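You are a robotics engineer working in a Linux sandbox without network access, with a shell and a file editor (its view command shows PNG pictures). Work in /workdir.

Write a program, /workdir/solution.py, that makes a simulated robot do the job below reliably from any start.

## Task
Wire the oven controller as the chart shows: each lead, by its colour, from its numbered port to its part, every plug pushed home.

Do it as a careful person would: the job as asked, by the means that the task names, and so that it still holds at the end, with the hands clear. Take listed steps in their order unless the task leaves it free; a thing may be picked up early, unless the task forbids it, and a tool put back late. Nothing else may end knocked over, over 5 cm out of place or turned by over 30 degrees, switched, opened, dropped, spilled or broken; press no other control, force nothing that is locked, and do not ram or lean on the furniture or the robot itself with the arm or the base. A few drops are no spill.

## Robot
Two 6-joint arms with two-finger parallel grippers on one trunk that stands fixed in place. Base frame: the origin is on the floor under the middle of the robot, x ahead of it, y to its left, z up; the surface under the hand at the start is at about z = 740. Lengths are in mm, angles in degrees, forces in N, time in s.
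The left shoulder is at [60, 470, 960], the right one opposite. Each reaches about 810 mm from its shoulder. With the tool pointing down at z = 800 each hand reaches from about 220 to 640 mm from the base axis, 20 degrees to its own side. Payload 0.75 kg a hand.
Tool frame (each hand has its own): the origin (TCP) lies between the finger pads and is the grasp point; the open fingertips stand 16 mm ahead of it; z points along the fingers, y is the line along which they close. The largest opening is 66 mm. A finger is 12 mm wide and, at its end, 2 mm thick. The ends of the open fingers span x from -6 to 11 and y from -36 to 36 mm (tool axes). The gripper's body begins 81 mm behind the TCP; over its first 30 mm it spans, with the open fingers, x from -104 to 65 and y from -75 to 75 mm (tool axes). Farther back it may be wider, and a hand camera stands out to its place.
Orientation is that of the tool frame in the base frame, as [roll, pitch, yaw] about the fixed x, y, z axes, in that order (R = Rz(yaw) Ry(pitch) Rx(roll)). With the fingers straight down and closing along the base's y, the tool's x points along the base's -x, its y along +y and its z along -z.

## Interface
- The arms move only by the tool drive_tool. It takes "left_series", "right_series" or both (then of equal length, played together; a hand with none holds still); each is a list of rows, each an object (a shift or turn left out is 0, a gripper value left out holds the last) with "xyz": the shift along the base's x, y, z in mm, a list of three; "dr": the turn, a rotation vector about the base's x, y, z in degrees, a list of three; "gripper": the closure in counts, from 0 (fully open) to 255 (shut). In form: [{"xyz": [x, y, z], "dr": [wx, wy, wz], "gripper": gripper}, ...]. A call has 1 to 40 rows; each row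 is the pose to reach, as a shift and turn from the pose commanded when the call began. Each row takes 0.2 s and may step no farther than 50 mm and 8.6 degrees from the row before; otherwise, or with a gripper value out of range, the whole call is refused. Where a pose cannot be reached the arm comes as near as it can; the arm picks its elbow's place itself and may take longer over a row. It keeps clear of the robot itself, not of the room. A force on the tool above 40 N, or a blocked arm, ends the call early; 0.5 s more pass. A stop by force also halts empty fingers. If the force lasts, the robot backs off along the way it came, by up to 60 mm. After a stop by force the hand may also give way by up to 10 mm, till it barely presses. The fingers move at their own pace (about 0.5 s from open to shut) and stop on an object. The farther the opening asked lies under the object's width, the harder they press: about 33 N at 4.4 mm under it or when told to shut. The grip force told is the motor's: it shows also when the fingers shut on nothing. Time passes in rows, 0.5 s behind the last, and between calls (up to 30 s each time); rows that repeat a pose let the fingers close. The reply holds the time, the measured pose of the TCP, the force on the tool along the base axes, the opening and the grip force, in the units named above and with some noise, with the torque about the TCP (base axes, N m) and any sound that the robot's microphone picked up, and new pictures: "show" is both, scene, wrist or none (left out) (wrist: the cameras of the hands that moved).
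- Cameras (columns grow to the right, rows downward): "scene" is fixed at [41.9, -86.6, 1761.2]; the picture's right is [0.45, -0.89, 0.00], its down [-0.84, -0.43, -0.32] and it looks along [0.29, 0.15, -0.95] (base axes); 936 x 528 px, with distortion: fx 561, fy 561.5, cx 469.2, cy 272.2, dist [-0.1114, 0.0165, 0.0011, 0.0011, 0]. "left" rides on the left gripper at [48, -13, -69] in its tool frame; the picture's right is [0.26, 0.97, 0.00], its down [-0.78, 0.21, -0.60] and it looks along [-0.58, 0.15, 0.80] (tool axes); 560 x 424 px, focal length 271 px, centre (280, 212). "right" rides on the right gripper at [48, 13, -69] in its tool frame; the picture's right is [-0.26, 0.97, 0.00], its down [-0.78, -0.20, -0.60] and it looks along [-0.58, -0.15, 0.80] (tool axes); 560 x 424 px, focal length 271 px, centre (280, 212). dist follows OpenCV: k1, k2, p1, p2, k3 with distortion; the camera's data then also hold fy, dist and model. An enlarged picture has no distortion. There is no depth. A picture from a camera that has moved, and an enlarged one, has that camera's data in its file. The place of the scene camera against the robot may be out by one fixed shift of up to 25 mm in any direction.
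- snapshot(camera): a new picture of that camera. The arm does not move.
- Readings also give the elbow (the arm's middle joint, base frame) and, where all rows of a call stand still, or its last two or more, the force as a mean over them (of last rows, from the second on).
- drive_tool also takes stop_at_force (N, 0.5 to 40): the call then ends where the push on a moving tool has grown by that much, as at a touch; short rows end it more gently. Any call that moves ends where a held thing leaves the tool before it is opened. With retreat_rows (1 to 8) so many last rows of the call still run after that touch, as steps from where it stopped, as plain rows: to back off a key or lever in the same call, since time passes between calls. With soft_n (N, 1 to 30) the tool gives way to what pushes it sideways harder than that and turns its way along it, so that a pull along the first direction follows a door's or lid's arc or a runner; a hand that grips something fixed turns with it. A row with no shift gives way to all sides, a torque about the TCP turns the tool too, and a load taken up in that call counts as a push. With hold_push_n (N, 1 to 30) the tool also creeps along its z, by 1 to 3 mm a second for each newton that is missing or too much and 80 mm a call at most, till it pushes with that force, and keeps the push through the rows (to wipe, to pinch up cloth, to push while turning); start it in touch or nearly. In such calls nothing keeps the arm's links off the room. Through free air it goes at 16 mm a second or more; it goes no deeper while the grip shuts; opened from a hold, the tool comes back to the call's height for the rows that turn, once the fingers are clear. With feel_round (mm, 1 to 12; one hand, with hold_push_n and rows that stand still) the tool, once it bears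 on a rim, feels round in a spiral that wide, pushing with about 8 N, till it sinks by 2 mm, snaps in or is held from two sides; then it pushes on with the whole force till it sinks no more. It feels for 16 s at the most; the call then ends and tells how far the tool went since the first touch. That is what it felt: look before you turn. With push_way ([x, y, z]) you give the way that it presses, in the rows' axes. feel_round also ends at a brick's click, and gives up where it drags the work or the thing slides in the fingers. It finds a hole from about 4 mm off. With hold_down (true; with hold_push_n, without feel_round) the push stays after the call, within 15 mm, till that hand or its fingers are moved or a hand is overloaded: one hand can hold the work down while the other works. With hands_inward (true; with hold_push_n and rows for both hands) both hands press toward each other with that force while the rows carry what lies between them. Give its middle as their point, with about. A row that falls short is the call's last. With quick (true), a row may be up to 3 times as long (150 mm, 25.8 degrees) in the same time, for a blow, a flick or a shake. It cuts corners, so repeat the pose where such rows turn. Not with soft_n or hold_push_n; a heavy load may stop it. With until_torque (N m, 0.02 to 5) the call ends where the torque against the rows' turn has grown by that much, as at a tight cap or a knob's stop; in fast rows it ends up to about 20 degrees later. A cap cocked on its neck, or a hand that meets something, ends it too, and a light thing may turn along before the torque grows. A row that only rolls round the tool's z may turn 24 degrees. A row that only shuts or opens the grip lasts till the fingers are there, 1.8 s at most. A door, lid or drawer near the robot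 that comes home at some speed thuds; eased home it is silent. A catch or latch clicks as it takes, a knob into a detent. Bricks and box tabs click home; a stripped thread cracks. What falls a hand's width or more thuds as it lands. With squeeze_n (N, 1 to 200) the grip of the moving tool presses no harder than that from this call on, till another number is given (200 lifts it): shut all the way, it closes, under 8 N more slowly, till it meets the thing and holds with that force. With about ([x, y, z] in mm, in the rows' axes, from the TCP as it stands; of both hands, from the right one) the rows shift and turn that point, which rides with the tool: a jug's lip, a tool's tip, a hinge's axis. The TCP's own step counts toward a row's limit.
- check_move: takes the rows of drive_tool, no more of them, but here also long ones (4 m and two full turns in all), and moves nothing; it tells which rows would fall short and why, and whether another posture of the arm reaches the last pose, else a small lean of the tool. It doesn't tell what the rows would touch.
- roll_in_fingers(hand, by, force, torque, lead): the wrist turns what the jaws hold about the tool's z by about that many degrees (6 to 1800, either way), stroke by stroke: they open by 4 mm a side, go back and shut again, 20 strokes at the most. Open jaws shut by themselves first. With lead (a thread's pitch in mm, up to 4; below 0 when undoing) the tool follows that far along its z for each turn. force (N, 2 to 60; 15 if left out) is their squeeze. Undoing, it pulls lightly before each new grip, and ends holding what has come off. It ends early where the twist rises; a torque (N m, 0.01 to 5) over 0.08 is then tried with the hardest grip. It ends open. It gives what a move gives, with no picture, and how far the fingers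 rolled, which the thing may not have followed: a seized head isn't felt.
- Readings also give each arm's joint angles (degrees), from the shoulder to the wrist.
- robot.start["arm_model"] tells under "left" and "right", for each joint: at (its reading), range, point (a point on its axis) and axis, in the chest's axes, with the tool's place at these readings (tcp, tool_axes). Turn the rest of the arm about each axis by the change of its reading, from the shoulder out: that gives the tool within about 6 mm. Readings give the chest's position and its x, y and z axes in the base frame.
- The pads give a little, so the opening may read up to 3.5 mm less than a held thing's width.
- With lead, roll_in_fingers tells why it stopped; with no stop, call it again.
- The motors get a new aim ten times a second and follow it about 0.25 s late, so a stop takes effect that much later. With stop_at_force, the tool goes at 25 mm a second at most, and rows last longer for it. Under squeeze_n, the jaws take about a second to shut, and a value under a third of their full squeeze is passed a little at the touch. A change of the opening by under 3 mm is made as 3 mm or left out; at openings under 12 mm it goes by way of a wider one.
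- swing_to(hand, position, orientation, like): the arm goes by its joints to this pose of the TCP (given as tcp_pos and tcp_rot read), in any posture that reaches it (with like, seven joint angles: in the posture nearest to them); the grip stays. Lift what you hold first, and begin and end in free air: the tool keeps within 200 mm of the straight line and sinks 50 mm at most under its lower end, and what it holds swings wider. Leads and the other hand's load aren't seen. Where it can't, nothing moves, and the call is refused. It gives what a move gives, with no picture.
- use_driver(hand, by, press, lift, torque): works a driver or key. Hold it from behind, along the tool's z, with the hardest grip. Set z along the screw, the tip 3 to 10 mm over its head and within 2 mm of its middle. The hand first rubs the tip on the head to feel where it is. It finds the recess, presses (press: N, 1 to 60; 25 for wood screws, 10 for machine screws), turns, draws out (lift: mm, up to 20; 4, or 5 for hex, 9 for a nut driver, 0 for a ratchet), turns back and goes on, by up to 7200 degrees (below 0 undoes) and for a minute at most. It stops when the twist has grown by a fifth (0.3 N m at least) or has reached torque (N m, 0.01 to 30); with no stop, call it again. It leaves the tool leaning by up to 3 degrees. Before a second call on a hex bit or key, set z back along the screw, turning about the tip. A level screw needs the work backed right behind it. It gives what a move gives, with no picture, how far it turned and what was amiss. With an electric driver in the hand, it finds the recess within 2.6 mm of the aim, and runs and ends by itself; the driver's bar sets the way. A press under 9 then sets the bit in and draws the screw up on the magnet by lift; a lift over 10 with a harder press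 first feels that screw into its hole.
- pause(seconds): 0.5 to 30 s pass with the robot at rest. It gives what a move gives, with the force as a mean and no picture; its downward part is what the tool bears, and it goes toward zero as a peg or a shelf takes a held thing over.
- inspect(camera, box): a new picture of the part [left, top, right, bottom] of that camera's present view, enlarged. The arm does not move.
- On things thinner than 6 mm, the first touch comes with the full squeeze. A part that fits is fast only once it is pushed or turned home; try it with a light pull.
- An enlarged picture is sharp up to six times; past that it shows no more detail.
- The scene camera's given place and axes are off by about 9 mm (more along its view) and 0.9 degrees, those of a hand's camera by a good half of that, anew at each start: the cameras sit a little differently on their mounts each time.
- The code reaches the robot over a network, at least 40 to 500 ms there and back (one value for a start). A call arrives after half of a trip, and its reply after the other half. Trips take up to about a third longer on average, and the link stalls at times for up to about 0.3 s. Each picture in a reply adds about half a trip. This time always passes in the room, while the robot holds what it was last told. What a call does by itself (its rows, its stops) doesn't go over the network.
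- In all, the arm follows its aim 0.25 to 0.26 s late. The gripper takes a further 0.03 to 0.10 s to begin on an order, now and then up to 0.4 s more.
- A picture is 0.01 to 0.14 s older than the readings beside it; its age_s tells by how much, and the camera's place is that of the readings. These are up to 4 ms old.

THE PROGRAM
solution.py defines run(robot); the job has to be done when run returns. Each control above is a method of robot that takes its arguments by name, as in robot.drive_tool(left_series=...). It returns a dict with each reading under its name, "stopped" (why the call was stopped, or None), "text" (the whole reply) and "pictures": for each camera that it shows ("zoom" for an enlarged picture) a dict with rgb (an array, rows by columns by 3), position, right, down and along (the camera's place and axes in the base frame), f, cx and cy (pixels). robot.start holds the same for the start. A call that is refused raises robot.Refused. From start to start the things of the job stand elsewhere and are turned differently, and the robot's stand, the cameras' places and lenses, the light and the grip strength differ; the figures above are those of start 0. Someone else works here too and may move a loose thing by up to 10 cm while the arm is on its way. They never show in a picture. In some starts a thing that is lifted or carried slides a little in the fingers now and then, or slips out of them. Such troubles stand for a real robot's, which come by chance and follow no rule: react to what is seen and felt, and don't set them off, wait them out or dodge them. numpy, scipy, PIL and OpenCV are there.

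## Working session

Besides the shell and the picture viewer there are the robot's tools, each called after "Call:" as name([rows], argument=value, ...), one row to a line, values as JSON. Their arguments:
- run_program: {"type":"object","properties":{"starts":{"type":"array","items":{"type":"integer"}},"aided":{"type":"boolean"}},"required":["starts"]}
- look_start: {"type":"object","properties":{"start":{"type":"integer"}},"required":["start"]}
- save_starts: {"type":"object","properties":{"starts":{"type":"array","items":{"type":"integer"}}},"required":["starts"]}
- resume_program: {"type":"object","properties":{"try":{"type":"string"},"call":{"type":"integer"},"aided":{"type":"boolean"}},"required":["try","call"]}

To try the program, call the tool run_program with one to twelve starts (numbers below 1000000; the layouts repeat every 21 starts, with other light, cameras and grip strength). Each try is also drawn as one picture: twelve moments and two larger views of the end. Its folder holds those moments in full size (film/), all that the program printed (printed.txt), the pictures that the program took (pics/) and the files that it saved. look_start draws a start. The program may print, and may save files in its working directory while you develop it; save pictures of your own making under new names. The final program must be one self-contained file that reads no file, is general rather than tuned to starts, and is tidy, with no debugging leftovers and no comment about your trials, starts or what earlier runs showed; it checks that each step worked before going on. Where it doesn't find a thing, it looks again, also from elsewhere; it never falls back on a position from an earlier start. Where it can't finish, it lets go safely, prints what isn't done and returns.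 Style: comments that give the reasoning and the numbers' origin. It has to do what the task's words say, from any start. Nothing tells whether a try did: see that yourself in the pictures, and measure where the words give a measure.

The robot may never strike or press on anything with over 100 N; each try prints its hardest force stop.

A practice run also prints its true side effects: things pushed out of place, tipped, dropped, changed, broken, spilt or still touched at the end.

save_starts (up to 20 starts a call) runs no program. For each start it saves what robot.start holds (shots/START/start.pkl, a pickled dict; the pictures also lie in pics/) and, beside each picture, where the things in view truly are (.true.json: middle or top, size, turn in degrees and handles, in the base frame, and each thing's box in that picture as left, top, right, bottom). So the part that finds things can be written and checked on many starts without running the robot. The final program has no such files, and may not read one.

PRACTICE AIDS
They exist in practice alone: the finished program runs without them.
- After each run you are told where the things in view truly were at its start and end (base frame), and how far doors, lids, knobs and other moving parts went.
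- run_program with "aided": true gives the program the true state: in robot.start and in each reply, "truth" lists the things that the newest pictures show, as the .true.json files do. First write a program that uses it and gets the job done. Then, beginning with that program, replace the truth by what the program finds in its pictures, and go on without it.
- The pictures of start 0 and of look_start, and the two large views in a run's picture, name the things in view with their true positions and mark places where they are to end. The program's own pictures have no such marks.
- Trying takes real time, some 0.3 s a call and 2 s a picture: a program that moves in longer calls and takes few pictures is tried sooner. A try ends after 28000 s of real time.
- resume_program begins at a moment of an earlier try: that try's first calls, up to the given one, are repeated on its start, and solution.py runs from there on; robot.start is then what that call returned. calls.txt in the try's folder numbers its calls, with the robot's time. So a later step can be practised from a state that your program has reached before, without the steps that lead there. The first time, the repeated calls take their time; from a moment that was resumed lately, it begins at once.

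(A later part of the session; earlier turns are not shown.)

```bash
cd /workdir && cat src/g_plan.py
```

```text
# ---------------------------------------------------------------- planning

OPEN_TO_PICK, OPEN_TO_LET_GO = 28.0, 22.0  # mm; 7 and 4 mm of air beside the barrel


class Table:
    """What the hand cameras last saw lying in front of the board."""

    def __init__(self):
        self.plugs = []  # the newest first
        self.last_y = {}  # colour: where to begin looking for a plug that has gone missing
        self.colours = {colour: np.zeros(TopView.SHAPE, np.float32) for colour in COLOURS}

    def note(self, top):
        found = top.plugs()

        def gone(old):
            return (any(new.colour == old.colour and apart(old.pose, new.pose) < 15 for new in found)
                    or top.shows(old.pose) and top.plug_score(old.colour, flat(old.pose))[0] < 0.6)
        for old in filter(gone, self.plugs):
            self.forget(old)
        self.plugs = found + self.plugs
        for colour, shares in top.colours.items():
            self.colours[colour][top.seen] = shares[top.seen]

    def forget(self, plug):
        self.plugs = [other for other in self.plugs if other is not plug]
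        self.last_y[plug.colour] = plug.pose[1, 3]

    def clutter(self, colour, places, xs, ys):
        """The part of this patch of a plug's frame that other leads cover, for each place."""
        others = np.max([shares for other, shares in self.colours.items() if other != colour], axis=0)
        return TopView.at(others, places, [(x, y) for x in xs for y in ys]).mean(1)


def threat(places, socket, other):
    """0 to 1 for plugs lying at these places: how much the cord from socket to other
    will be in the way. It runs about like a Bezier arch 120 mm deep, and hangs in
    the air for the first 100 mm, where it would come between the fingers."""
    t = np.linspace(-0.05, 0.5, 12)
    x = SLEEVE_END - BARREL_HALF - 480 * t * (1 - t)
    y = SOCKETS[socket] + (SOCKETS[other] - SOCKETS[socket]) * t * t * (3 - 2 * t)
    away = np.hypot(places[..., :1] - x, places[..., 1:2] - y) / (18 + 30 * t)
    return (np.interp(t, (0.2, 0.35), (1, 0.3)) * np.exp(-0.5 * away ** 2)).max(-1)


# A move goes to the socket, or else to the spot; clears names the socket that it makes way for.
Move = namedtuple("Move", "cost plug arm grip socket spot clears", defaults=[None])


class Planner:
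    """Chooses the next move of a lead. A plug goes straight to its socket if one
    arm can both pick it up and plug it in. Otherwise it is laid down where the
    other arm, or another grip, can take over. Costs are in units of strain."""

    # The hand's lean, and its heading against the plug's. Leaning lifts the hand's body over the boxes.
    GRIPS = [(lean, 0) for lean in (0, 8, 15, 20, 25, 30)] + [(0, 180), (15, 180)]
    EXTRA_MOVE = 2.5

    def __init__(self, arms, table, chart, wired):
        self.table, self.chart, self.wired = table, chart, wired
        self.failures = Counter()
        # Spots lie so far from the face that the hand clears the boxes, and well inside the table's edge.
        self.spots = np.array([pose((x, y, BARREL_RADIUS), heading) for x in range(-200, -119, 16)
                               for y in range(-420, 381, 16) for heading in (0, -25, 25, -55, 55, -90, 90)])
        self.ways = [(arm, grip) for arm in arms for grip in self.GRIPS]
        self.laying = np.array([self.lay_costs(arm, self.spots, self.hold(grip)).min(0) for arm, grip in self.ways])

    @staticmethod
    def hold(grip, along=-2.0):
        return grip_on_plug(grip[0], along, grip[1])

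    LAY_ROLLS = (0, -10, 10, -20, 20)

    def lay_costs(self, arm, spots, hold):
        """For each roll about the plug's axis, which lets an arm reach farther sideways."""
        return np.array([arm.strain(spots @ pose(roll=roll) @ hold) + (roll / 28) ** 2 for roll in self.LAY_ROLLS])

    def room(self, tool, opening, also=()):
        """A cost for the hand coming within 10 mm of the board or its plugs, those in also included."""
        free = clearance(tool, hand_points(opening), [*self.wired, *also])
        return np.inf if free < 2 else (max(0, 10 - free) / 6) ** 2

    def lift(self, arm, plug, hold, also=()):
        """The cost of picking up with this hold on the plug, and the best roll. A roll
        takes the wrist off straight, but one fingertip then slides on the table."""
        options = [(np.inf, 0)]
        for roll in (0, -12, 12):
            tool = plug @ pose(roll=roll) @ hold
            cost = arm.strain(np.array([tool, shifted(tool, 45 * Z)])).max() + (roll / 12) ** 2
            if cost < min(options)[0]:
                options.append((cost + self.room(tool, OPEN_TO_PICK, also), roll))
        return min(options)

    def blocks(self, socket, plug):
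        """Whether a plug in this socket would keep the hands from this loose one."""
        if apart(plug.pose, in_line(socket)) > 120:
            return False
        now, then = (min(self.lift(arm, plug.pose, self.hold(grip), also)[0] for arm, grip in self.ways)
                     for also in ((), [socket]))
        return then > now + 1.5

    def entry(self, arm, socket, hold):
        """The cost of plugging in with this hold on the plug, and the best roll."""
        options = [(np.inf, 0)]
        for roll in range(-35, 36, 7):
            before, home = (in_line(socket, depth, roll) @ hold for depth in (-25, HOME))
            cost = arm.strain(np.array([before, home])).max() + (roll / 28) ** 2
            if cost < min(options)[0]:
                options.append((cost + self.room(home, OPEN_TO_LET_GO), roll))
        return min(options)

    def picking(self, partner):
        """The cost of picking up in each way from each spot. The cord is stiff enough
        to swing a plug that is let go about half way round to pointing away from partner."""
        places = flat(self.spots)
        natural = np.degrees(np.arctan2(places[:, 1] - partner[1, 3], 130))
        swung = self.spots.copy()
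        swung[:, :3, :3] = turn(np.outer(natural - places[:, 2], Z) / 2) @ swung[:, :3, :3]
        costs = np.array([[arm.strain(spots @ self.hold(grip)) for arm, grip in self.ways]
                          for spots in (self.spots, swung)])
        return np.minimum(costs.mean(0), costs.min(0) + self.EXTRA_MOVE)

    def onward(self, socket, partner, untidy):
        """The cost of the rest of the way to the socket: straight in, and at best,
        from the hand in each way; and from each spot."""
        entering = np.array([np.inf if grip[1] else self.entry(arm, socket, self.hold(grip))[0]
                             + ((grip[0] - 25) / 20) ** 2 for arm, grip in self.ways])
        picking, from_hand = self.picking(partner), entering
        for _ in range(2):
            from_spot = self.EXTRA_MOVE + untidy + (picking + from_hand[:, None]).min(0)
            from_hand = np.minimum(entering, (self.laying + from_spot).min(1))
        return entering, from_hand, from_spot

    def untidiness(self, colour):
        """For each spot: cords under the plug or the fingers, other plugs near, a cord left askew."""
        places = flat(self.spots)
        cost = 8 * self.table.clutter(colour, places, np.arange(-24, 44, 4), np.arange(-12, 13, 4))
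        cost += 8 * self.table.clutter(colour, places, np.arange(-12, 13, 3), np.arange(-21, 22, 3))
        along = np.array([[x, 0, 0, 1] for x in (-40, -10, 15, 40)], float).T
        for other in self.table.plugs:
            offsets = (self.spots @ along)[..., None] - (other.pose @ along)[:, None]
            cost += (np.maximum(0, 45 - np.linalg.norm(offsets, axis=1).min((1, 2))) / 10) ** 2
        return cost + (places[:, 2] / 60) ** 2

    @staticmethod
    def cord_cost(plug, partner, side, fixed):
        """The cord is 400 mm long and needs some of that for its bends: past 300 it
        drags a loose partner along, past 345 it tugs at a fixed one. Swapping the two
        ends over would twist a loop into it, so the plug keeps to its side (1 is left)."""
        end = np.r_[SLEEVE_END, 0, 0, 1]
        offset = (plug @ end - partner @ end)[..., :3]
        over = np.maximum(0, np.linalg.norm(offset, axis=-1) - 300)
        pull = np.where(over > 45, np.inf, (over / 45) ** 2) if fixed else over / 50
        return pull + np.clip((30 - side * offset[..., 1]) / 30, 0, 4)

    def free_sockets(self, colour):
        return sorted((socket for socket in self.chart[colour] if socket not in self.wired), key=SOCKETS.get)

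    def loose(self, colour):
        """The lead's loose plugs as far as they are known, from right to left like its free sockets."""
        newest = [plug for plug in self.table.plugs if plug.colour == colour][:len(self.free_sockets(colour))]
        return sorted(newest, key=lambda plug: plug.pose[1, 3])

    def all_found(self, colour):
        return len(self.loose(colour)) == len(self.free_sockets(colour))

    def moves(self, colour, danger=0.0):
        """The possible moves of this lead, the best first, each with the cost of the
        whole lead. danger is a further cost for each spot."""
        sockets, free, plugs = sorted(self.chart[colour], key=SOCKETS.get), self.free_sockets(colour), self.loose(colour)
        others = [sockets[1 - sockets.index(socket)] for socket in free]
        partners = [plug.pose for plug in plugs[::-1]] if len(plugs) == 2 else [in_line(others[0])]
        untidy = self.untidiness(colour) + danger
        routes = [self.onward(socket, partner, untidy + 3 * threat(flat(self.spots), other, socket))
                  for socket, other, partner in zip(free, others, partners)]
        failed = np.array([self.failures[colour, arm.side, grip] for arm, grip in self.ways])
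        picks = [failed + [self.lift(arm, plug.pose, self.hold(grip))[0] for arm, grip in self.ways]
                 for plug in plugs]
        moves = []
        for k, (plug, socket, other, partner) in enumerate(zip(plugs, free, others, partners)):
            entering, _, from_spot = routes[k]
            side = 1 if socket == sockets[1] else -1
            cord, seating, rest = self.cord_cost(self.spots, in_line(other), side, True), 0, 0
            if len(plugs) == 2:
                # From a spot, either end may be plugged in first.
                seating = self.cord_cost(in_line(socket), partner, side, False)
                cord = self.cord_cost(self.spots, partner, side, False) + np.minimum(seating, cord)
                rest = min((picks[1 - k] + routes[1 - k][1]).min(), 20)
                seating += self.EXTRA_MOVE * self.blocks(socket, plugs[1 - k])
            cord += np.linalg.norm((self.spots - plug.pose)[:, :3, 3], axis=1) / 300  # a long drag stirs other leads
            for way, (arm, grip) in enumerate(self.ways):
                lift, costs = rest + picks[k][way], self.laying[way] + from_spot + cord
                moves += [Move(lift + entering[way] + seating, plug, arm, grip, socket, None),
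                          Move(lift + costs.min(), plug, arm, grip, None, self.spots[costs.argmin()])]
        return sorted((move for move in moves if np.isfinite(move.cost)), key=lambda move: move.cost)

    def next_move(self, colour):
        """The lead's best move; but first, plugs that it would shut in or hang its cord over are moved away."""
        moves = self.moves(colour)
        if not moves:
            raise Trouble(f"neither hand can get at the {colour} plugs")
        socket = moves[0].socket
        if socket is not None:
            other, = set(self.chart[colour]) - {socket}
            for plug in (plug for lead in self.chart if self.all_found(lead) for plug in self.loose(lead)):
                covered = plug.colour != colour and threat(flat(plug.pose), socket, other) > 0.6
                if (plug is not moves[0].plug and self.failures[plug.colour, socket] < 2
                        and (covered or self.blocks(socket, plug))):
                    danger = sum(4 * threat(flat(self.spots), *ends) for ends in permutations(self.chart[colour]))
                    away = [move for move in self.moves(plug.colour, danger) if move.plug is plug and not move.socket]
                    if away:
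                        return away[0]._replace(clears=socket)
        return moves[0]

    def next_lead(self, colours):
        """Of these, the first in the order that lays the fewest cords over loose plugs."""
        def harm(first, later):
            ys = [SOCKETS[socket] for socket in self.chart[first]] + [plug.pose[1, 3] for plug in self.loose(first)]
            return sum(max(threat(flat(plug.pose), *ends) for ends in permutations(self.chart[first]))
                       + 0.15 * (min(ys) < plug.pose[1, 3] < max(ys))  # the lead is dragged past it
                       for plug in self.loose(later))
        harms = {pair: harm(*pair) for pair in permutations(colours, 2)}
        return min(permutations(colours), key=lambda order: sum(harms[pair] for pair in combinations(order, 2)))[0]
```

```bash
cd /workdir && cat src/h_job.py dev/tail.py
```

```text
# ---------------------------------------------------------------- the job


class Job:
    MOST_MOVES = 45  # ten plugs and a few hand-overs take about 14

    def __init__(self, robot):
        self.robot = robot
        self.arms = [Arm(robot, side) for side in ("left", "right")]
        self.busy = set(self.arms)  # the arms that are not parked
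        self.table = Table()
        self.chart = {}  # colour: its port and its part
        self.wired = {}  # socket: the colour of the plug in it
        self.snapped = set()  # the sockets whose plug was heard going home
        self.planner = None
        self.random = np.random.default_rng(0)

    # ------------------------------------------------------------ looking

    def find_bearings(self):
        """Finds the board in the scene picture and then in each hand's, which also
        shows how the arm's readings are off."""
        scene = self.robot.start["pictures"]["scene"]
        for attempt in range(4):
            calibration = Calibration(*find_board(View(scene), attempt))
            for arm in self.arms:
                arm.calibration = calibration
            if all(self.wake(arm) for arm in self.arms):
                return
            for arm, side in zip(self.arms, (1, -1)):
                arm.go(inv(calibration.board()) @ hand_pose((260 + 20 * attempt, side * (380 - 50 * attempt), 1040)))
            scene = self.robot.snapshot(camera="scene")["pictures"]["scene"]
        raise Trouble("the board was not found")

    def wake(self, arm):
        picture = self.robot.snapshot(camera=arm.side)["pictures"][arm.side]
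        view = View(picture)
        mount = find_mount(view, arm.nominal, arm.opening)
        if mount is None:
            return False
        arm.mount = mount
        mask_fingers(view, mount, arm.opening)
        return arm.locate(view, self.wired)

    def use(self, arm):
        """Parks the other arm in front of its own shoulder."""
        for other in self.busy - {arm}:
            place = (300, 430 if other.side == "left" else -430, 960)
            other.travel(inv(other.calibration.board()) @ hand_pose(place))
        self.busy = {arm}

    def look(self, arm):
        view = arm.picture()
        arm.locate(view, self.wired)
        top = TopView(view, arm.camera())
        self.table.note(top)
        log('plugs', *[f'{p.colour[0]}{flat(p.pose).round()}' for p in self.table.plugs])
        return top

    def look_at(self, arm, place, height=Arm.TRAVEL_Z):
        self.use(arm)
        arm.travel(arm.outlook(place * [1, 1, 0], height), WIDEST)
        return self.look(arm)

    def nearest_arm(self, y):
        left, right = self.arms
        return left if carry(left.calibration.board(), y * Y)[1] > 0 else right

    def seek(self, colour):
        """Looks over the table, outward from where the lead was last, until its loose plugs are found."""
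        near = self.table.last_y.get(colour, 0)
        for x, height in ((-130, 200), (-70, 130), (-210, 130)):
            for y in sorted(np.arange(near % height - 4 * height, 480, height), key=lambda y: abs(y - near)):
                if y > -520 and not self.planner.all_found(colour):
                    self.look_at(self.nearest_arm(y), np.array([x, y, 0]), height)
        if not self.planner.all_found(colour):
            raise Trouble(f"a {colour} plug is nowhere to be seen")

    def survey(self):
        board = self.arms[0].calibration.board()
        for arm, side in zip(self.arms, (1, -1)):
            for y in (150, 340):
                arm.travel(hand_pose((-215, carry(inv(board), side * y * Y)[1], 230)))
                self.look(arm)
        self.busy = set()  # each now stands well on its own side

    # ------------------------------------------------------------ handling

    def pick(self, move, top):
        """Lifts the plug. Gives the tool's pose in its frame, and whether other cords were near."""
        arm, colour = move.arm, move.plug.colour
        rolled = pose(roll=self.planner.lift(arm, move.plug.pose, Planner.hold(move.grip))[1])
        arm.go(shifted(move.plug.pose, 47 * Z) @ rolled @ Planner.hold(move.grip), opening=OPEN_TO_PICK)
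        view = arm.picture()
        arm.locate(view, self.wired)
        place, fit = fit_plug(view, arm.camera(), colour, move.plug.pose, (4, 4, 1.5, 5, 3), (10, 7, 5, 3, 2, 2))
        log('hover', fit.x, fit.found, fit.share)
        if fit.found < 35 or fit.share < 0.45:
            raise Trouble(f"the {colour} plug is not under the hand")
        place = lying(place)
        cords = Cords(Plug(colour, place), [top, TopView(view, arm.camera())])
        along, aside = cords.way_in(self.random)
        log('cords', cords.near(), along, aside, cords.any_height.sum(), cords.low.sum())
        dump('cords.pkl', (NOW['call'], cords.any_height, cords.low, along, aside))
        hold = Planner.hold(move.grip, along)

        def over(height, aside=0, back=0):
            return place @ pose((-back, aside, height)) @ rolled @ hold

        # The fingers come down shut and open just over the barrel. So they comb any
        # cord that hangs there aside, instead of closing round it together with the plug.
        arm.open_to(0)
        arm.go(over(40, aside), over(15, aside), pace=15)
        arm.open_to(OPEN_TO_PICK)
        if apart(over(14), arm.tool()) > 2.5:
            arm.go(over(12))
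        arm.go(over(0.5))
        self.table.forget(move.plug)
        arm.open_to(0)
        log('at grasp', gap(arm.tool() @ inv(hold), place @ rolled), arm.opening)
        if not arm.holds():
            raise Trouble(f"the fingers closed to {arm.opening} mm, not on the {colour} barrel")
        if cords.near():
            arm.go(over(8), over(14, back=55), pace=15)  # draws the pin out from under them
        return hold, cords.near()

    def lay(self, arm, colour, hold, spot, wary):
        roll = Planner.LAY_ROLLS[self.planner.lay_costs(arm, spot, hold).argmin()]
        # A rolled hand has to stay so high that its lower finger can open over the table.
        down = shifted(spot, (1 + 13 * np.sin(np.radians(abs(roll)))) * Z) @ pose(roll=roll)
        arm.travel(shifted(down, 22 * Z) @ hold, wary=wary)
        arm.go(down @ inv(arm.find_held(colour, inv(hold))), pace=12)
        self.let_go(arm)
        self.table.last_y[colour] = spot[1, 3]
        self.look_at(arm, spot[:3, 3])

    def plug_in(self, arm, colour, hold, socket, wary):
        """Lines the plug up by the hand's camera, which sees both it and the board, and pushes it in."""
        arm.travel(in_line(socket, -22, self.planner.entry(arm, socket, hold)[1]) @ hold, wary=wary)
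        # The socket's mouth takes a pin that is 2 mm off; should it miss twice, the aim is varied.
        for aside in ((0, 0), (0, 0), (0, 1.5), (0, -1.5), (1.5, 0), (-1.5, 0)):
            hold = inv(arm.find_held(colour, inv(hold)))
            cost, roll = self.planner.entry(arm, socket, hold)
            log('entry', socket, cost, roll)
            if not np.isfinite(cost):
                raise Trouble(f"the {colour} plug has shifted too far in the fingers")
            line = shifted(in_line(socket, 0, roll), (0, *aside)) @ hold
            arm.go(shifted(line, -16 * X))
            arm.locate(arm.picture(), self.wired)
            if self.push(arm, socket, line, 0) > 6:
                self.wired[socket] = colour
                return self.let_go(arm)
            arm.go(shifted(line, -22 * X), push=0 * X)
        raise Trouble(f"the {colour} plug does not enter {socket}")

    def push(self, arm, socket, line, touch, step=3.0):
        """Pushes a plug on in short steps until it snaps home, and gives the depth
        reached. line is the tool's pose for depth 0, touch the depth at which the
        push begins to be felt."""
        def depth():
            return arm.tool()[0, 3] - line[0, 3]

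        # Each joint keeps to one way throughout, so its friction stays the same and
        # can be read off on the way in.
        ways = Play.ways(arm.joints_for(shifted(line, 20 * X), arm.joints) - arm.joints_for(line, arm.joints))
        frictions = []
        for short in (11, 6, 1.5):
            arm.go(shifted(line, (touch - short) * X), ways=ways)
            frictions.append(arm.force)
        force = np.zeros(3)
        for _ in range(30):
            before = depth()
            reply = arm.go(shifted(line, (before + step) * X), ways=ways, push=force)
            log('PUSH', force[0], arm.tool()[:3, 3] - line[:3, 3], 0, reply.get('heard'), force[1:], arm.force - np.median(frictions, axis=0))
            if depth() > HOME - 6 and "snap" in (reply.get("heard") or ""):
                self.snapped.add(socket)
                break
            stuck_on_face = depth() < 4 and force[0] > 3
            if reply["stopped"] or depth() > HOME + 4 or force[0] > 30 or stuck_on_face and depth() < before + 1:
                break
            # What the plug falls short is made up by force, at the arm's 1.2 N a mm. A load
            # from the side would jam the pin, so half of it is given way to at each step.
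            force[0] = max(0, force[0] + 1.2 * (before + step - depth()))
            if depth() > 8:
                force[1:] += 0.5 * (arm.force - np.median(frictions, axis=0))[1:]
            elif force[0] < 3:
                frictions.append(arm.force)
        if not reply["stopped"]:
            arm.go(arm.tool(), push=0 * X)
        return depth()

    def press_home(self, socket, standing, step):
        """Pushes a plug that stands out by its shoulder, with the fingers round the
        sleeve: there it cannot slide through them. At 20 degrees' lean their front edges are upright."""
        hold = grip_on_plug(20, -BARREL_HALF - 5)
        cost, roll, arm = min((*self.planner.entry(arm, socket, hold), k) for k, arm in enumerate(self.arms))
        arm = self.arms[arm]
        line, touch = in_line(socket, 0, roll) @ hold, HOME - standing
        self.use(arm)
        arm.travel(shifted(line, (touch - 16, 0, 25)), OPEN_TO_LET_GO)
        arm.locate(arm.picture(), self.wired)
        arm.go(shifted(line, (touch - 16) * X))
        arm.open_to(2 * SLEEVE_RADII[1])
        self.push(arm, socket, line, touch, step)
        self.let_go(arm)

    def let_go(self, arm):
        """Opens and rises clear, first back along the fingers."""
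        arm.open_to(max(OPEN_TO_LET_GO, arm.opening))
        clear = shifted(arm.tool(), -20 * arm.tool()[:3, 2])
        arm.go(clear, shifted(clear, 25 * Z), push=0 * X)

    def carry_out(self, move, top):
        arm, colour = move.arm, move.plug.colour
        hold = Planner.hold(move.grip)
        try:
            hold, wary = self.pick(move, top)
            if move.socket is None:
                self.lay(arm, colour, hold, move.spot, wary)
            else:
                self.plug_in(arm, colour, hold, move.socket, wary)
        except Trouble:
            self.planner.failures[colour, arm.side, move.grip] += 0.5
            try:
                if arm.holds() and apart(arm.tool(), move.plug.pose) > 25:
                    arm.travel(move.plug.pose @ pose((-15, 0, 6)) @ hold)  # back to where it lay
            finally:
                self.let_go(arm)
            raise

    # ------------------------------------------------------------ checking

    def standing_out(self, top, socket):
        """How far the plug in this socket is from home, or None if the picture does not show it there."""
        plug = find_barrel(top.view, top.camera, self.wired[socket], in_line(socket, HOME - 4), (9, 0.8, 1.5),
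                           lambda points: top.view.shows(top.view.pixels(top.camera, points)))
        log('seat', socket, None if plug is None else -BARREL_HALF - plug[0, 3])
        return None if plug is None else -BARREL_HALF - plug[0, 3]

    def secure(self, socket, arm, top=None):
        """Sees to it that this plug is home. One that has come out is struck off the wired ones.
        Gives the last view, which may serve for the next socket."""
        standing = None if top is None else self.standing_out(top, socket)
        for step in (3, 6, 9, None):
            for aside in (0, 45, -45):
                if standing is None:
                    top = self.look_at(arm, np.array([-55, SOCKETS[socket] + aside, 0]), 105)
                    standing = self.standing_out(top, socket)
            if standing is None:
                self.table.last_y[self.wired.pop(socket)] = SOCKETS[socket]
                self.snapped.discard(socket)
                return top
            # The pictures tell the gap to about 1 mm. A plug that was not heard gets one more push.
            if standing < 2.5 and (socket in self.snapped or step != 3):
                self.snapped.add(socket)
                return top
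            self.snapped.discard(socket)
            if step is not None:
                self.press_home(socket, standing, step)
                arm, = self.busy
                standing = None
        raise Trouble(f"the plug in {socket} does not go home")

    def check_all(self):
        """Later leads may have tugged at earlier ones, so every plug is looked at again."""
        top = None
        for socket in sorted(self.wired, key=SOCKETS.get):
            near = top is not None and abs(top.camera[1, 3] - SOCKETS[socket]) < 140
            top = self.secure(socket, self.nearest_arm(SOCKETS[socket]), top if near else None)

    # ------------------------------------------------------------ the whole

    def advance(self, colour):
        """One move for this lead, planned again after a fresh look at the plug."""
        looked = top = None
        for _ in range(6):
            self.seek(colour)
            move = self.planner.next_move(colour)
            log('MOVE', move.plug.colour, flat(move.plug.pose), move.arm.side, move.grip, move.socket or flat(move.spot), move.cost, move.clears)
            if looked and self.busy == {looked.arm} == {move.arm} and apart(looked.plug.pose, move.plug.pose) < 25:
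                self.planner.failures[move.plug.colour, move.clears] += 1
                self.carry_out(move, top)
                return move.socket and self.secure(move.socket, move.arm)
            looked, top = move, self.look_at(move.arm, move.plug.pose[:3, 3])
        raise Trouble(f"the {colour} plugs do not lie still")

    def wire(self):
        self.find_bearings()
        self.survey()
        self.chart = {"blue": ("port 1", "GAS"), "green": ("port 2", "FONTE"), "red": ("port 3", "FAISCA"),
                      "yellow": ("port 4", "SONDA"), "white": ("port 5", "ALARME")}
        self.planner = Planner(self.arms, self.table, self.chart, self.wired)
        self.work()

    def work(self):
        troubles, colour = Counter(), None
        for _ in range(self.MOST_MOVES):
            try:
                open_leads = [lead for lead in self.chart if self.planner.free_sockets(lead)]
                if not open_leads:
                    self.check_all()
                    if len(self.snapped) == len(SOCKETS):
                        return
                    continue
                # A lead is finished before the next is begun, unless it keeps giving trouble.
                least = min(troubles[lead] // 3 for lead in open_leads)
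                if colour not in open_leads or troubles[colour] // 3 > least:
                    colour = self.planner.next_lead([lead for lead in open_leads if troubles[lead] // 3 == least])
                self.advance(colour)
            except Trouble as trouble:
                print("Trying again:", trouble)
                log('TROUBLE', trouble)
                troubles[colour] += 1
                if sum(troubles.values()) > 8:
                    break


def run(robot):
    job = Job(robot)
    job.wire()
    job.use(None)
    print(len(job.snapped), 'home')


plain_run = run
def run(robot):
    plain_run(Tape(robot))
```

```bash
cd /workdir && cat dev/t32.py; cat dev/push.py; cat dev/moves.sh; ls runs | tail -20; cat dev/t20.py
```

```text
src=open('dev/t31.py').read()
exec(src[:src.index("go(P,'full',True)")])
def regs(d,kind):
    J=d['J']; G=np.zeros((6,4))
    G[1,0]=-J[5,1]; G[1,1]=-J[5,2]; G[2,2]=-J[5,2]; G[4,3]=-J[5,4]
    return G*K[:,None]
for M in G:
    for d in M+[REF[id(M)]]:
        if 'J' in d: d['G']=regs(d,0)
print(G[0][30]['J'][5],G[0][30]['q'])
P.update(drift=np.array([.05,.2]),hq=0.0005)
for g,gs in (([0,0,0,0],[.3,.3,.3,.3]),([-.3,.2,0,0],[.1,.1,0,0]),([-.3,.2,0,0],[0,0,0,0]),([-.33,.3,0,0],[0,0,0,0]),([-.3,.3,0,0],[0,0,0,0]),([-.25,0,0,0],[0.1,0,0,0])):
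    go(dict(P,g=np.array(g,float),gs=np.array(gs,float)),'full',True)
import sys,re
for fn in sys.argv[1:]:
    print('\n==',fn,end='')
    L=open(fn+'/log.txt').read().split('\n'); last='';prev=False
    for l in L:
        if ' send ' in l: last=l
        if 'entry' in l: ent=l
        if 'seat' in l: print(' seat',l.split()[-1],end='')
        if 'PUSH' in l:
            m=re.search(r'PUSH (\S+) \[\s*(\S+)\s+(\S+)\s+(\S+)\s*\] (\S+) (\S+)',l); F=re.search(r'F \[\s*(\S+)\s+(\S+)\s+(\S+)\s*\]',last)
            c=int(l[1:].split()[0])
            if prev!=c-1: print('\n',c,last.split()[3][0],' '.join(ent.split()[3:]),end=': ')
            prev=c
            if float(m[2])>8 or float(m[1])>3: print(f"{float(m[2]):.0f}/{float(m[1]):.0f}/{-float(F[1]):.0f}"+('*' if m[6]!='None' else '')+('!' if 'stopped' in last else ''),end=' ')
#!/bin/bash
grep -E "MOVE|TROUBLE|at grasp|cords" /workdir/runs/$1/log.txt | sed -E 's/  +/ /g; s/\[ /[/g' | awk '/MOVE/{m=$0; next} /cords/{c=$4; next} /at grasp/{print m, "| near",c, "open",$NF; next} {print}' | cut -c1-140
004_start16
005_start0
005_start11
005_start3
006_start11
007_start11
007_start3
008_start11
009_start11
010_start11
011_start0
011_start11
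011_start3
012_start0
012_start1
012_start11
012_start3
012_start4
012_start7
013_start0
# offline planner check on the truth of the saved starts
import pickle,time,sys
exec(open('solution.py').read()); LOGFILE[0]=None
L=[]; log=lambda *a:L.append(a)
class R:
    def __init__(s,n): s.start=pickle.load(open(f'shots/{n}/start.pkl','rb'))
    def snapshot(s,camera): return s.start
D=pickle.load(open('tmp/startviews.pkl','rb'))
for n in map(int,sys.argv[1:]):
    job=Job(R(n)); job.find_bearings(); t=time.time()
    job.table.plugs=[Plug(c,P) for c,P in [d for d in D if d['n']==n][0]['plugs']]
    chart = {"blue": ("port 1", "GAS"), "green": ("port 2", "FONTE"), "red": ("port 3", "FAISCA"), "yellow": ("port 4", "SONDA"), "white": ("port 5", "ALARME")}
    pl=Planner(job.arms,job.table,chart,job.wired)
    print(n,'board',job.arms[0].calibration.state[1:3].round(),len(job.table.plugs),end=': ')
    col=None
    for k in range(24):
        op=[c for c in chart if pl.free_sockets(c)]
        if not op: break
        if col not in op: col=pl.next_lead(op); print('|',end=' ')
        try: m=pl.next_move(col)
        except Trouble as e: print(e); break
        pl.failures[m.plug.colour,m.clears]+=1
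        print(f"{'*' if m.clears else ''}{m.plug.colour[0]}{m.plug.pose[1,3]:.0f}{m.arm.side[0].upper()}{m.grip[0]}>"+(m.socket.replace('port ','') if m.socket else '(%.0f,%.0f,%.0f)'%tuple(flat(m.spot))),end=' ')
        job.table.forget(m.plug)
        if m.socket: job.wired[m.socket]=m.plug.colour
        else: job.table.plugs.insert(0,Plug(m.plug.colour,m.spot))
    print(k,'moves',round(time.time()-t))
```

```bash
cd /workdir && python3 dev/push.py runs/012_start{0,1,3,4,7,11} | cut -c1-200; sed -n 1,40p dev/t31.py | cut -c1-220
```

```text
== runs/012_start0
== runs/012_start1
 45 l port 5 0.77 -14: 5/3/11 9/2/12 11/1/15 12/3/17 14/5/14 18/6/15 19/5/22 21/7/23 24/9/24 25/9/23 28/11/22 30/11/22*  seat -0.83
 141 r ALARME 0.2 -7: -0/4/20 
 152 r ALARME 0.21 -7: 0/5/18 
 163 r ALARME 0.21 -7: 0/6/19 
 174 r ALARME 0.21 -7: 0/5/21 
 185 r ALARME 0.2 -7: 9/0/11 11/0/16 12/1/18 14/4/14 16/5/13 18/6/22 19/7/27 20/9/30 23/12/24 27/11/27 29/11/26*  seat None seat -0.45
 258 l port 4 0.15 -7: 7/5/12 11/3/15 13/1/17 15/2/16 18/3/11 19/3/13 20/6/23 20/9/22 22/12/28 25/13/26 29/13/25 31/13/28*  seat -0.14
 317 l SONDA 0.04 0: 9/0/12 10/1/14 13/2/10 15/3/12 18/3/13 19/4/18 21/7/20 24/8/25 26/8/23 29/9/24*  seat 0.34
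 436 l port 3 0.08 -7: 10/1/13 12/1/18 13/3/12 16/4/16 18/4/20 20/6/24 20/8/25 23/10/24 27/11/26 29/10/25*  seat 0.25
 538 r FAISCA 0.06 0: 10/0/12 12/0/13 15/2/12 17/2/15 19/3/17 20/4/19 20/7/23 23/10/17 26/9/22 30/10/22*  seat 0.36
 597 l port 2 0.14 0: 6/4/6 10/2/13 11/1/17 14/3/15 16/4/15 18/4/21 20/5/25 21/7/21 24/10/25 28/9/24 30/9/25*  seat -0.39
 728 l FONTE 0.83 14: 9/4/6 11/4/16 13/5/17 15/7/17 18/9/11 19/8/26 19/11/25 20/14/34 22/17/30 24/18/30 28/18/29 30/18/32*  seat -0.84
 781 r GAS 0.6 14: 2/3/14 
 792 r GAS 0.61 14: 9/0/12 11/0/15 12/2/18 13/3/18 17/5/20 18/5/22 19/7/26 20/9/24 21/12/29 23/15/31 26/16/27 29/15/32*  seat 0.84
 829 l port 1 0.02 0: 9/1/13 11/1/16 12/3/14 15/5/13 16/5/21 18/7/20 19/8/24 19/11/26 20/14/30 22/17/27 24/18/34 28/19/31 31/17/36*  seat -0.29 seat None seat None seat None seat 0.82 seat 0.84 seat -
== runs/012_start3
 62 r port 4 0.59 14: 10/2/13 11/1/16 12/3/16 13/6/21 16/9/17 19/8/22 20/8/26 20/11/28 21/14/28 22/17/33 22/20/4!  seat 9.87
 87 r port 4 0.59 14: 18/0/16 18/3/21 18/7/21 19/10/27 19/14/27 19/17/25 19/20/2!  seat 10.11
 105 r port 4 0.59 14: 18/0/19 19/7/21 18/14/0!  seat 10.14
 119 r port 4 0.59 14: 19/0/24 19/10/2!  seat 9.65
 182 l SONDA 0.01 0: 9/5/7 12/1/15 15/2/15 18/1/15 19/2/19 21/4/21 23/6/20 26/7/17 29/6/24 31/7/21*  seat -0.4
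 219 r GAS 0.12 0: 7/6/11 11/4/13 12/3/18 16/5/18 18/5/18 19/5/22 20/8/20 21/11/26 21/13/33 22/16/34 25/19/29 30/18/31 32/17/33*  seat -0.26
 271 l port 1 0.0 0: 10/0/11 12/0/15 14/2/9 16/3/18 18/5/20 19/5/19 20/7/23 22/10/28 26/12/23 29/11/25*  seat 1.45
 348 l port 2 0.17 -7: 10/0/13 12/0/14 15/1/14 18/1/16 18/2/18 19/5/22 23/7/22 25/6/25 28/7/22 30/7/27*  seat 0.1
 398 l FONTE 0.35 7: 9/1/10 11/1/13 13/3/16 16/5/17 18/5/17 19/5/21 20/8/23 21/10/30 23/12/26 27/14/27 29/13/27 31/13/33*  seat -0.51
 452 l port 3 0.41 -7: 10/0/13 11/1/15 12/3/21 15/5/13 16/6/19 18/8/25 20/9/29 20/11/32 21/14/4!  seat 10.08
 475 l port 3 0.41 -7: 17/0/16 18/4/11 18/7/19 18/10/29 18/14/3!  seat 9.67
 491 l port 3 0.41 -7: 18/0/20 19/7/24 18/13/2!  seat 9.66
 505 l port 3 0.41 -7: 18/0/26 18/10/4!  seat 9.74
 528 r FAISCA 0.34 0: 3/4/22 
 540 r FAISCA 1.04 0: 3/6/20  seat None seat None seat None
 584 r FAISCA 0.01 0: 3/5/25 
 596 r FAISCA 0.0 0: 7/4/11 11/4/12 14/2/15 17/2/14 19/2/15 21/3/20 21/5/22 24/8/23 27/8/22 30/8/22*  seat 0.02
 733 l port 5 2.38 -14: 1/3/24 
 744 l port 5 2.33 -14: 2/3/21 
 755 l port 5 1.79 -7: 1/5/20 
 766 l port 5 2.31 -14: 1/4/24 
 777 l port 5 1.76 -7: 1/4/19 
 788 l port 5 2.36 -14: 1/4/16 
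== runs/012_start4
 45 r port 4 0.55 7: 10/4/13 11/4/15 14/7/15 17/6/18 18/6/21 19/8/20 19/12/19 20/14/22 23/17/29 26/17/26 28/17/26 30/18/33*  seat -0.26
 137 l SONDA 0.07 0: 11/0/12 13/0/10 16/0/12 18/1/18 20/2/22 21/4/18 23/6/23 25/7/22 28/8/23 30/8/29*  seat -0.48
 190 l port 5 2.76 -21: 10/1/16 11/1/19 11/3/14 14/6/21 17/6/22 18/6/26 19/8/26 20/11/-7!  seat 9.62
 213 r port 5 2.76 -21: 17/0/7 18/3/12 18/7/21 18/10/23 18/14/23 18/17/22 19/20/23 18/23/-2!  seat 8.86
 232 r port 5 2.76 -21: 18/0/17 19/7/23 23/13/20 27/15/30 29/18/36*  seat 0.08
 273 r GAS 0.02 0: 10/0/12 11/1/10 11/4/17 15/6/14 17/6/19 18/7/24 19/9/28 19/12/26 20/15/32 24/18/27 28/16/28*  seat 0.6
 328 r port 1 2.22 28: 10/0/13 10/0/18 11/3/22 15/6/18 18/4/11 18/4/-6!  seat 11.32
 348 l port 1 2.22 28: 15/0/14 15/3/14 16/7/19 16/10/24 16/13/26 17/17/30 17/19/-2!  seat 9.1
 366 l port 1 2.22 28: 17/0/21 18/7/24 18/13/34 24/20/36 28/20/-4*!  seat -0.28
 410 l port 3 0.53 -14: 8/6/10 11/3/13 12/2/17 15/4/16 18/4/17 18/5/20 19/8/21 20/10/28 20/13/26 25/16/26 28/15/29 31/14/33*  seat -0.01
 485 r FAISCA 0.09 -7: 8/3/9 10/2/13 12/3/18 13/5/22 16/7/15 18/7/21 19/8/24 20/10/28 21/13/31 24/15/28 27/14/27 31/14/26*  seat -0.62
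 610 r port 2 2.29 21: 8/4/10 11/0/14 11/0/20 12/4/19 17/6/20 18/4/25 19/6/16 19/9/8!  seat 10.17
 632 l port 2 2.29 21: 16/0/14 16/2/19 17/6/18 17/9/21 17/12/30 20/16/25 21/16/33 26/19/31 28/16/32*  seat 0.43
 689 l FONTE 0.07 7: 9/4/7 12/1/13 15/1/15 18/1/14 19/1/21 21/4/21 22/5/22 26/7/19 29/6/21 32/6/23*  seat -0.87
 750 r ALARME 0.25 -14: 1/4/16 
 761 r ALARME 0.25 -14: 9/1/12 11/2/17 14/3/14 17/4/17 18/3/20 19/5/26 21/7/23 25/9/25 28/8/25 30/8/29*  seat None seat -1.73 seat None seat None seat None seat -0.32
== runs/012_start7
 44 l port 5 1.72 -21: 2/3/17 
 55 l port 5 1.73 -21: 8/0/10 10/0/12 11/1/18 13/3/13 16/5/17 17/5/21 18/7/24 19/9/29 19/12/32 19/16/-2!  seat 9.36
 79 r port 5 1.73 -21: 15/0/11 15/3/11 15/7/20 15/10/22 16/14/20 15/17/-4!  seat 11.03
 96 r port 5 1.73 -21: 18/0/15 18/6/25 18/12/32 18/19/-6!  seat 10.53
 111 r port 5 1.73 -21: 18/0/20 18/9/-2!  seat 9.57
 150 r port 4 0.33 7: 9/3/10 11/3/10 12/3/12 15/6/14 16/6/16 18/8/18 19/9/23 20/12/27 21/14/31 23/17/26 25/18/29 29/18/29*  seat 1.11
 206 l SONDA 0.08 0: 2/6/16 
 218 l SONDA 0.09 0: 8/6/9 11/3/14 14/2/16 17/2/15 18/2/21 20/5/22 20/7/27 20/10/32 22/13/24 25/15/24 29/14/26*  seat 0.64
 287 r GAS 0.0 0: 9/2/9 11/2/13 14/3/15 16/3/14 18/4/16 19/5/16 20/8/20 22/10/24 24/12/24 27/12/26 29/12/25 30/14/32*  seat -0.32
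 343 l port 1 0.0 0: 8/1/9 10/2/11 11/4/14 12/6/18 15/9/11 17/8/19 19/9/21 20/11/26 20/14/30 20/17/29 23/20/30 25/21/32 30/22/25*  seat -0.08
 399 l port 3 0.35 -7: 9/2/10 10/2/12 11/4/13 14/6/14 16/6/16 18/7/16 19/8/19 20/11/25 21/13/28 24/16/26 28/16/25 31/14/27*  seat -0.14
== runs/012_start11
 79 l port 5 1.53 -21: 10/0/14 12/1/18 14/2/18 16/3/18 17/4/13 18/6/20 20/8/16 20/10/-7!  seat 10.39
 102 r port 5 1.53 -21: 17/0/14 17/3/18 18/7/21 18/10/27 20/13/24 24/14/22 25/13/30 28/15/29*  seat -0.01
 158 r ALARME 0.12 -7: 0/6/19 
 169 r ALARME 0.12 -7: 0/6/22 
 180 r ALARME 0.19 -7: 0/4/23 
 191 r ALARME 0.37 0: 0/5/24 
 202 r ALARME 0.41 0: 5/5/13 9/3/13 11/3/19 12/4/22 15/6/16 17/6/25 19/7/27 20/9/31 24/11/25 27/9/29 30/10/29*  seat None seat -0.39
 255 r port 4 0.47 7: 10/2/11 12/1/16 13/2/16 16/5/19 18/4/17 19/5/24 20/7/22 20/11/29 20/14/30 21/17/26 21/21/30 24/23/32 28/23/34 30/23/33*  seat -0.1
 294 l SONDA 0.73 0: 10/1/13 12/1/15 13/2/17 17/4/12 19/3/22 19/5/25 20/8/26 21/11/30 22/13/29 26/15/26 29/15/31 31/15/36*  seat -0.26
 351 r GAS 0.15 0: 10/1/12 12/0/15 13/2/17 15/4/17 17/5/16 18/6/20 19/8/20 20/10/29 20/13/26 23/16/27 25/17/32 27/18/30 30/20/32*  seat 0.12
 391 r port 1 2.26 28: 10/1/13 11/0/15 12/2/16 14/5/17 16/6/18 18/7/15 19/8/22 19/11/22 20/14/2! 
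import pickle,numpy as np,sys
from scipy.optimize import minimize
np.set_printoptions(suppress=True,precision=2,linewidth=200)
D=pickle.load(open('tmp/moves.pkl','rb'))
K=np.array([2.7,4,6,1.1,1.8,1.3]); HALF=np.array([0.17,1.2,0.45,0.17,0.19,0.2])
G=[[d for d in D if d['run']==run and d['side']==side] for run in sorted({d['run'] for d in D}) for side in ('left','right')]
def go(P,mode,show=False):
    big=[];small=[];nll=0;gs=[];rs=[]
    SC=P['sc']
    for M in G:
        x=np.r_[HALF,np.zeros(6),0,0,0,0,0,0,P['g']*(mode!='nograv')]
        C=np.diag(np.r_[0.2*HALF,P['mid'],np.full(6,1e-3),P['gs']*(mode!='nograv')+1e-3]**2)
        ref=None; last=None
        def H(d,ways): return np.c_[np.diag(ways),np.eye(6),np.linalg.inv(d['J']),d['G']/K[:,None]]
        first=True
        for d in M:
            if d['reset']: first=True; continue
            if first:
                # lag is 0 at about this posture, within the friction band
                dd=last if last is not None else None
                h=H(dd or REF[id(M)],np.zeros(6))
                C[12:18]=0;C[:,12:18]=0;C[12:18,12:18]=np.diag([3,3,3,20,20,20.])**2
                S=h@C@h.T+np.diag(P['rs']*HALF+0.1)**2; Kg=C@h.T@np.linalg.inv(S); x=x-Kg@(h@x); C=C-Kg@S@Kg.T
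            travel=np.linalg.norm(d['moved']); last=d
            keep=np.exp(-travel/P['len'])
            x[6:12]*=keep; C[6:12]*=keep; C[:,6:12]*=keep; C[6:12,6:12]+=np.diag((1-keep**2)*P['mid']**2+P['q']**2)
            C[12:18,12:18]+=np.diag(np.repeat(P['drift'],3)**2)
            C[:6,:6]+=np.diag((P['hq']*travel*HALF)**2)
            if d['push'] or d['n']==1: first=False; continue
            ways=np.clip(d['dq']/0.06,-1,1); ok=(abs(d['dq'])>0.5)&(d['moved']*ways>0.05)|(abs(d['moved'])>0.3)
            ways=np.where(abs(d['dq'])>0.5,ways,np.sign(d['moved']))
            h=H(d,ways); r=(d['lag']-h@x)*ok
            e=np.linalg.norm((d['J']@r)[3:]); (rs if first else big if travel>25 else small).append(e); first=False
            if not ok.any(): continue
            h=h[ok];r=r[ok]; S=h@C@h.T+np.diag(SC[ok]**2); m=r@np.linalg.solve(S,r)
            infl=max(1,m/ok.sum()/4)
            S2=h@C@h.T+np.diag(SC[ok]**2)*infl; Kg=C@h.T@np.linalg.inv(S2); x=x+Kg@r; C=C-Kg@S2@Kg.T
            nll+=0.5*np.linalg.slogdet(S)[1]+0.5*(4+ok.sum())*np.log(1+m/4)
        gs.append(x[18:])
    if show: print(mode,'big',len(big),np.percentile(big,[50,90,97]),'small',len(small),np.percentile(small,[50,90,97]),'after reset',np.percentile(rs,[50,90]),'g',np.mean(gs,0),np.std(gs,0),round(nll))
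```

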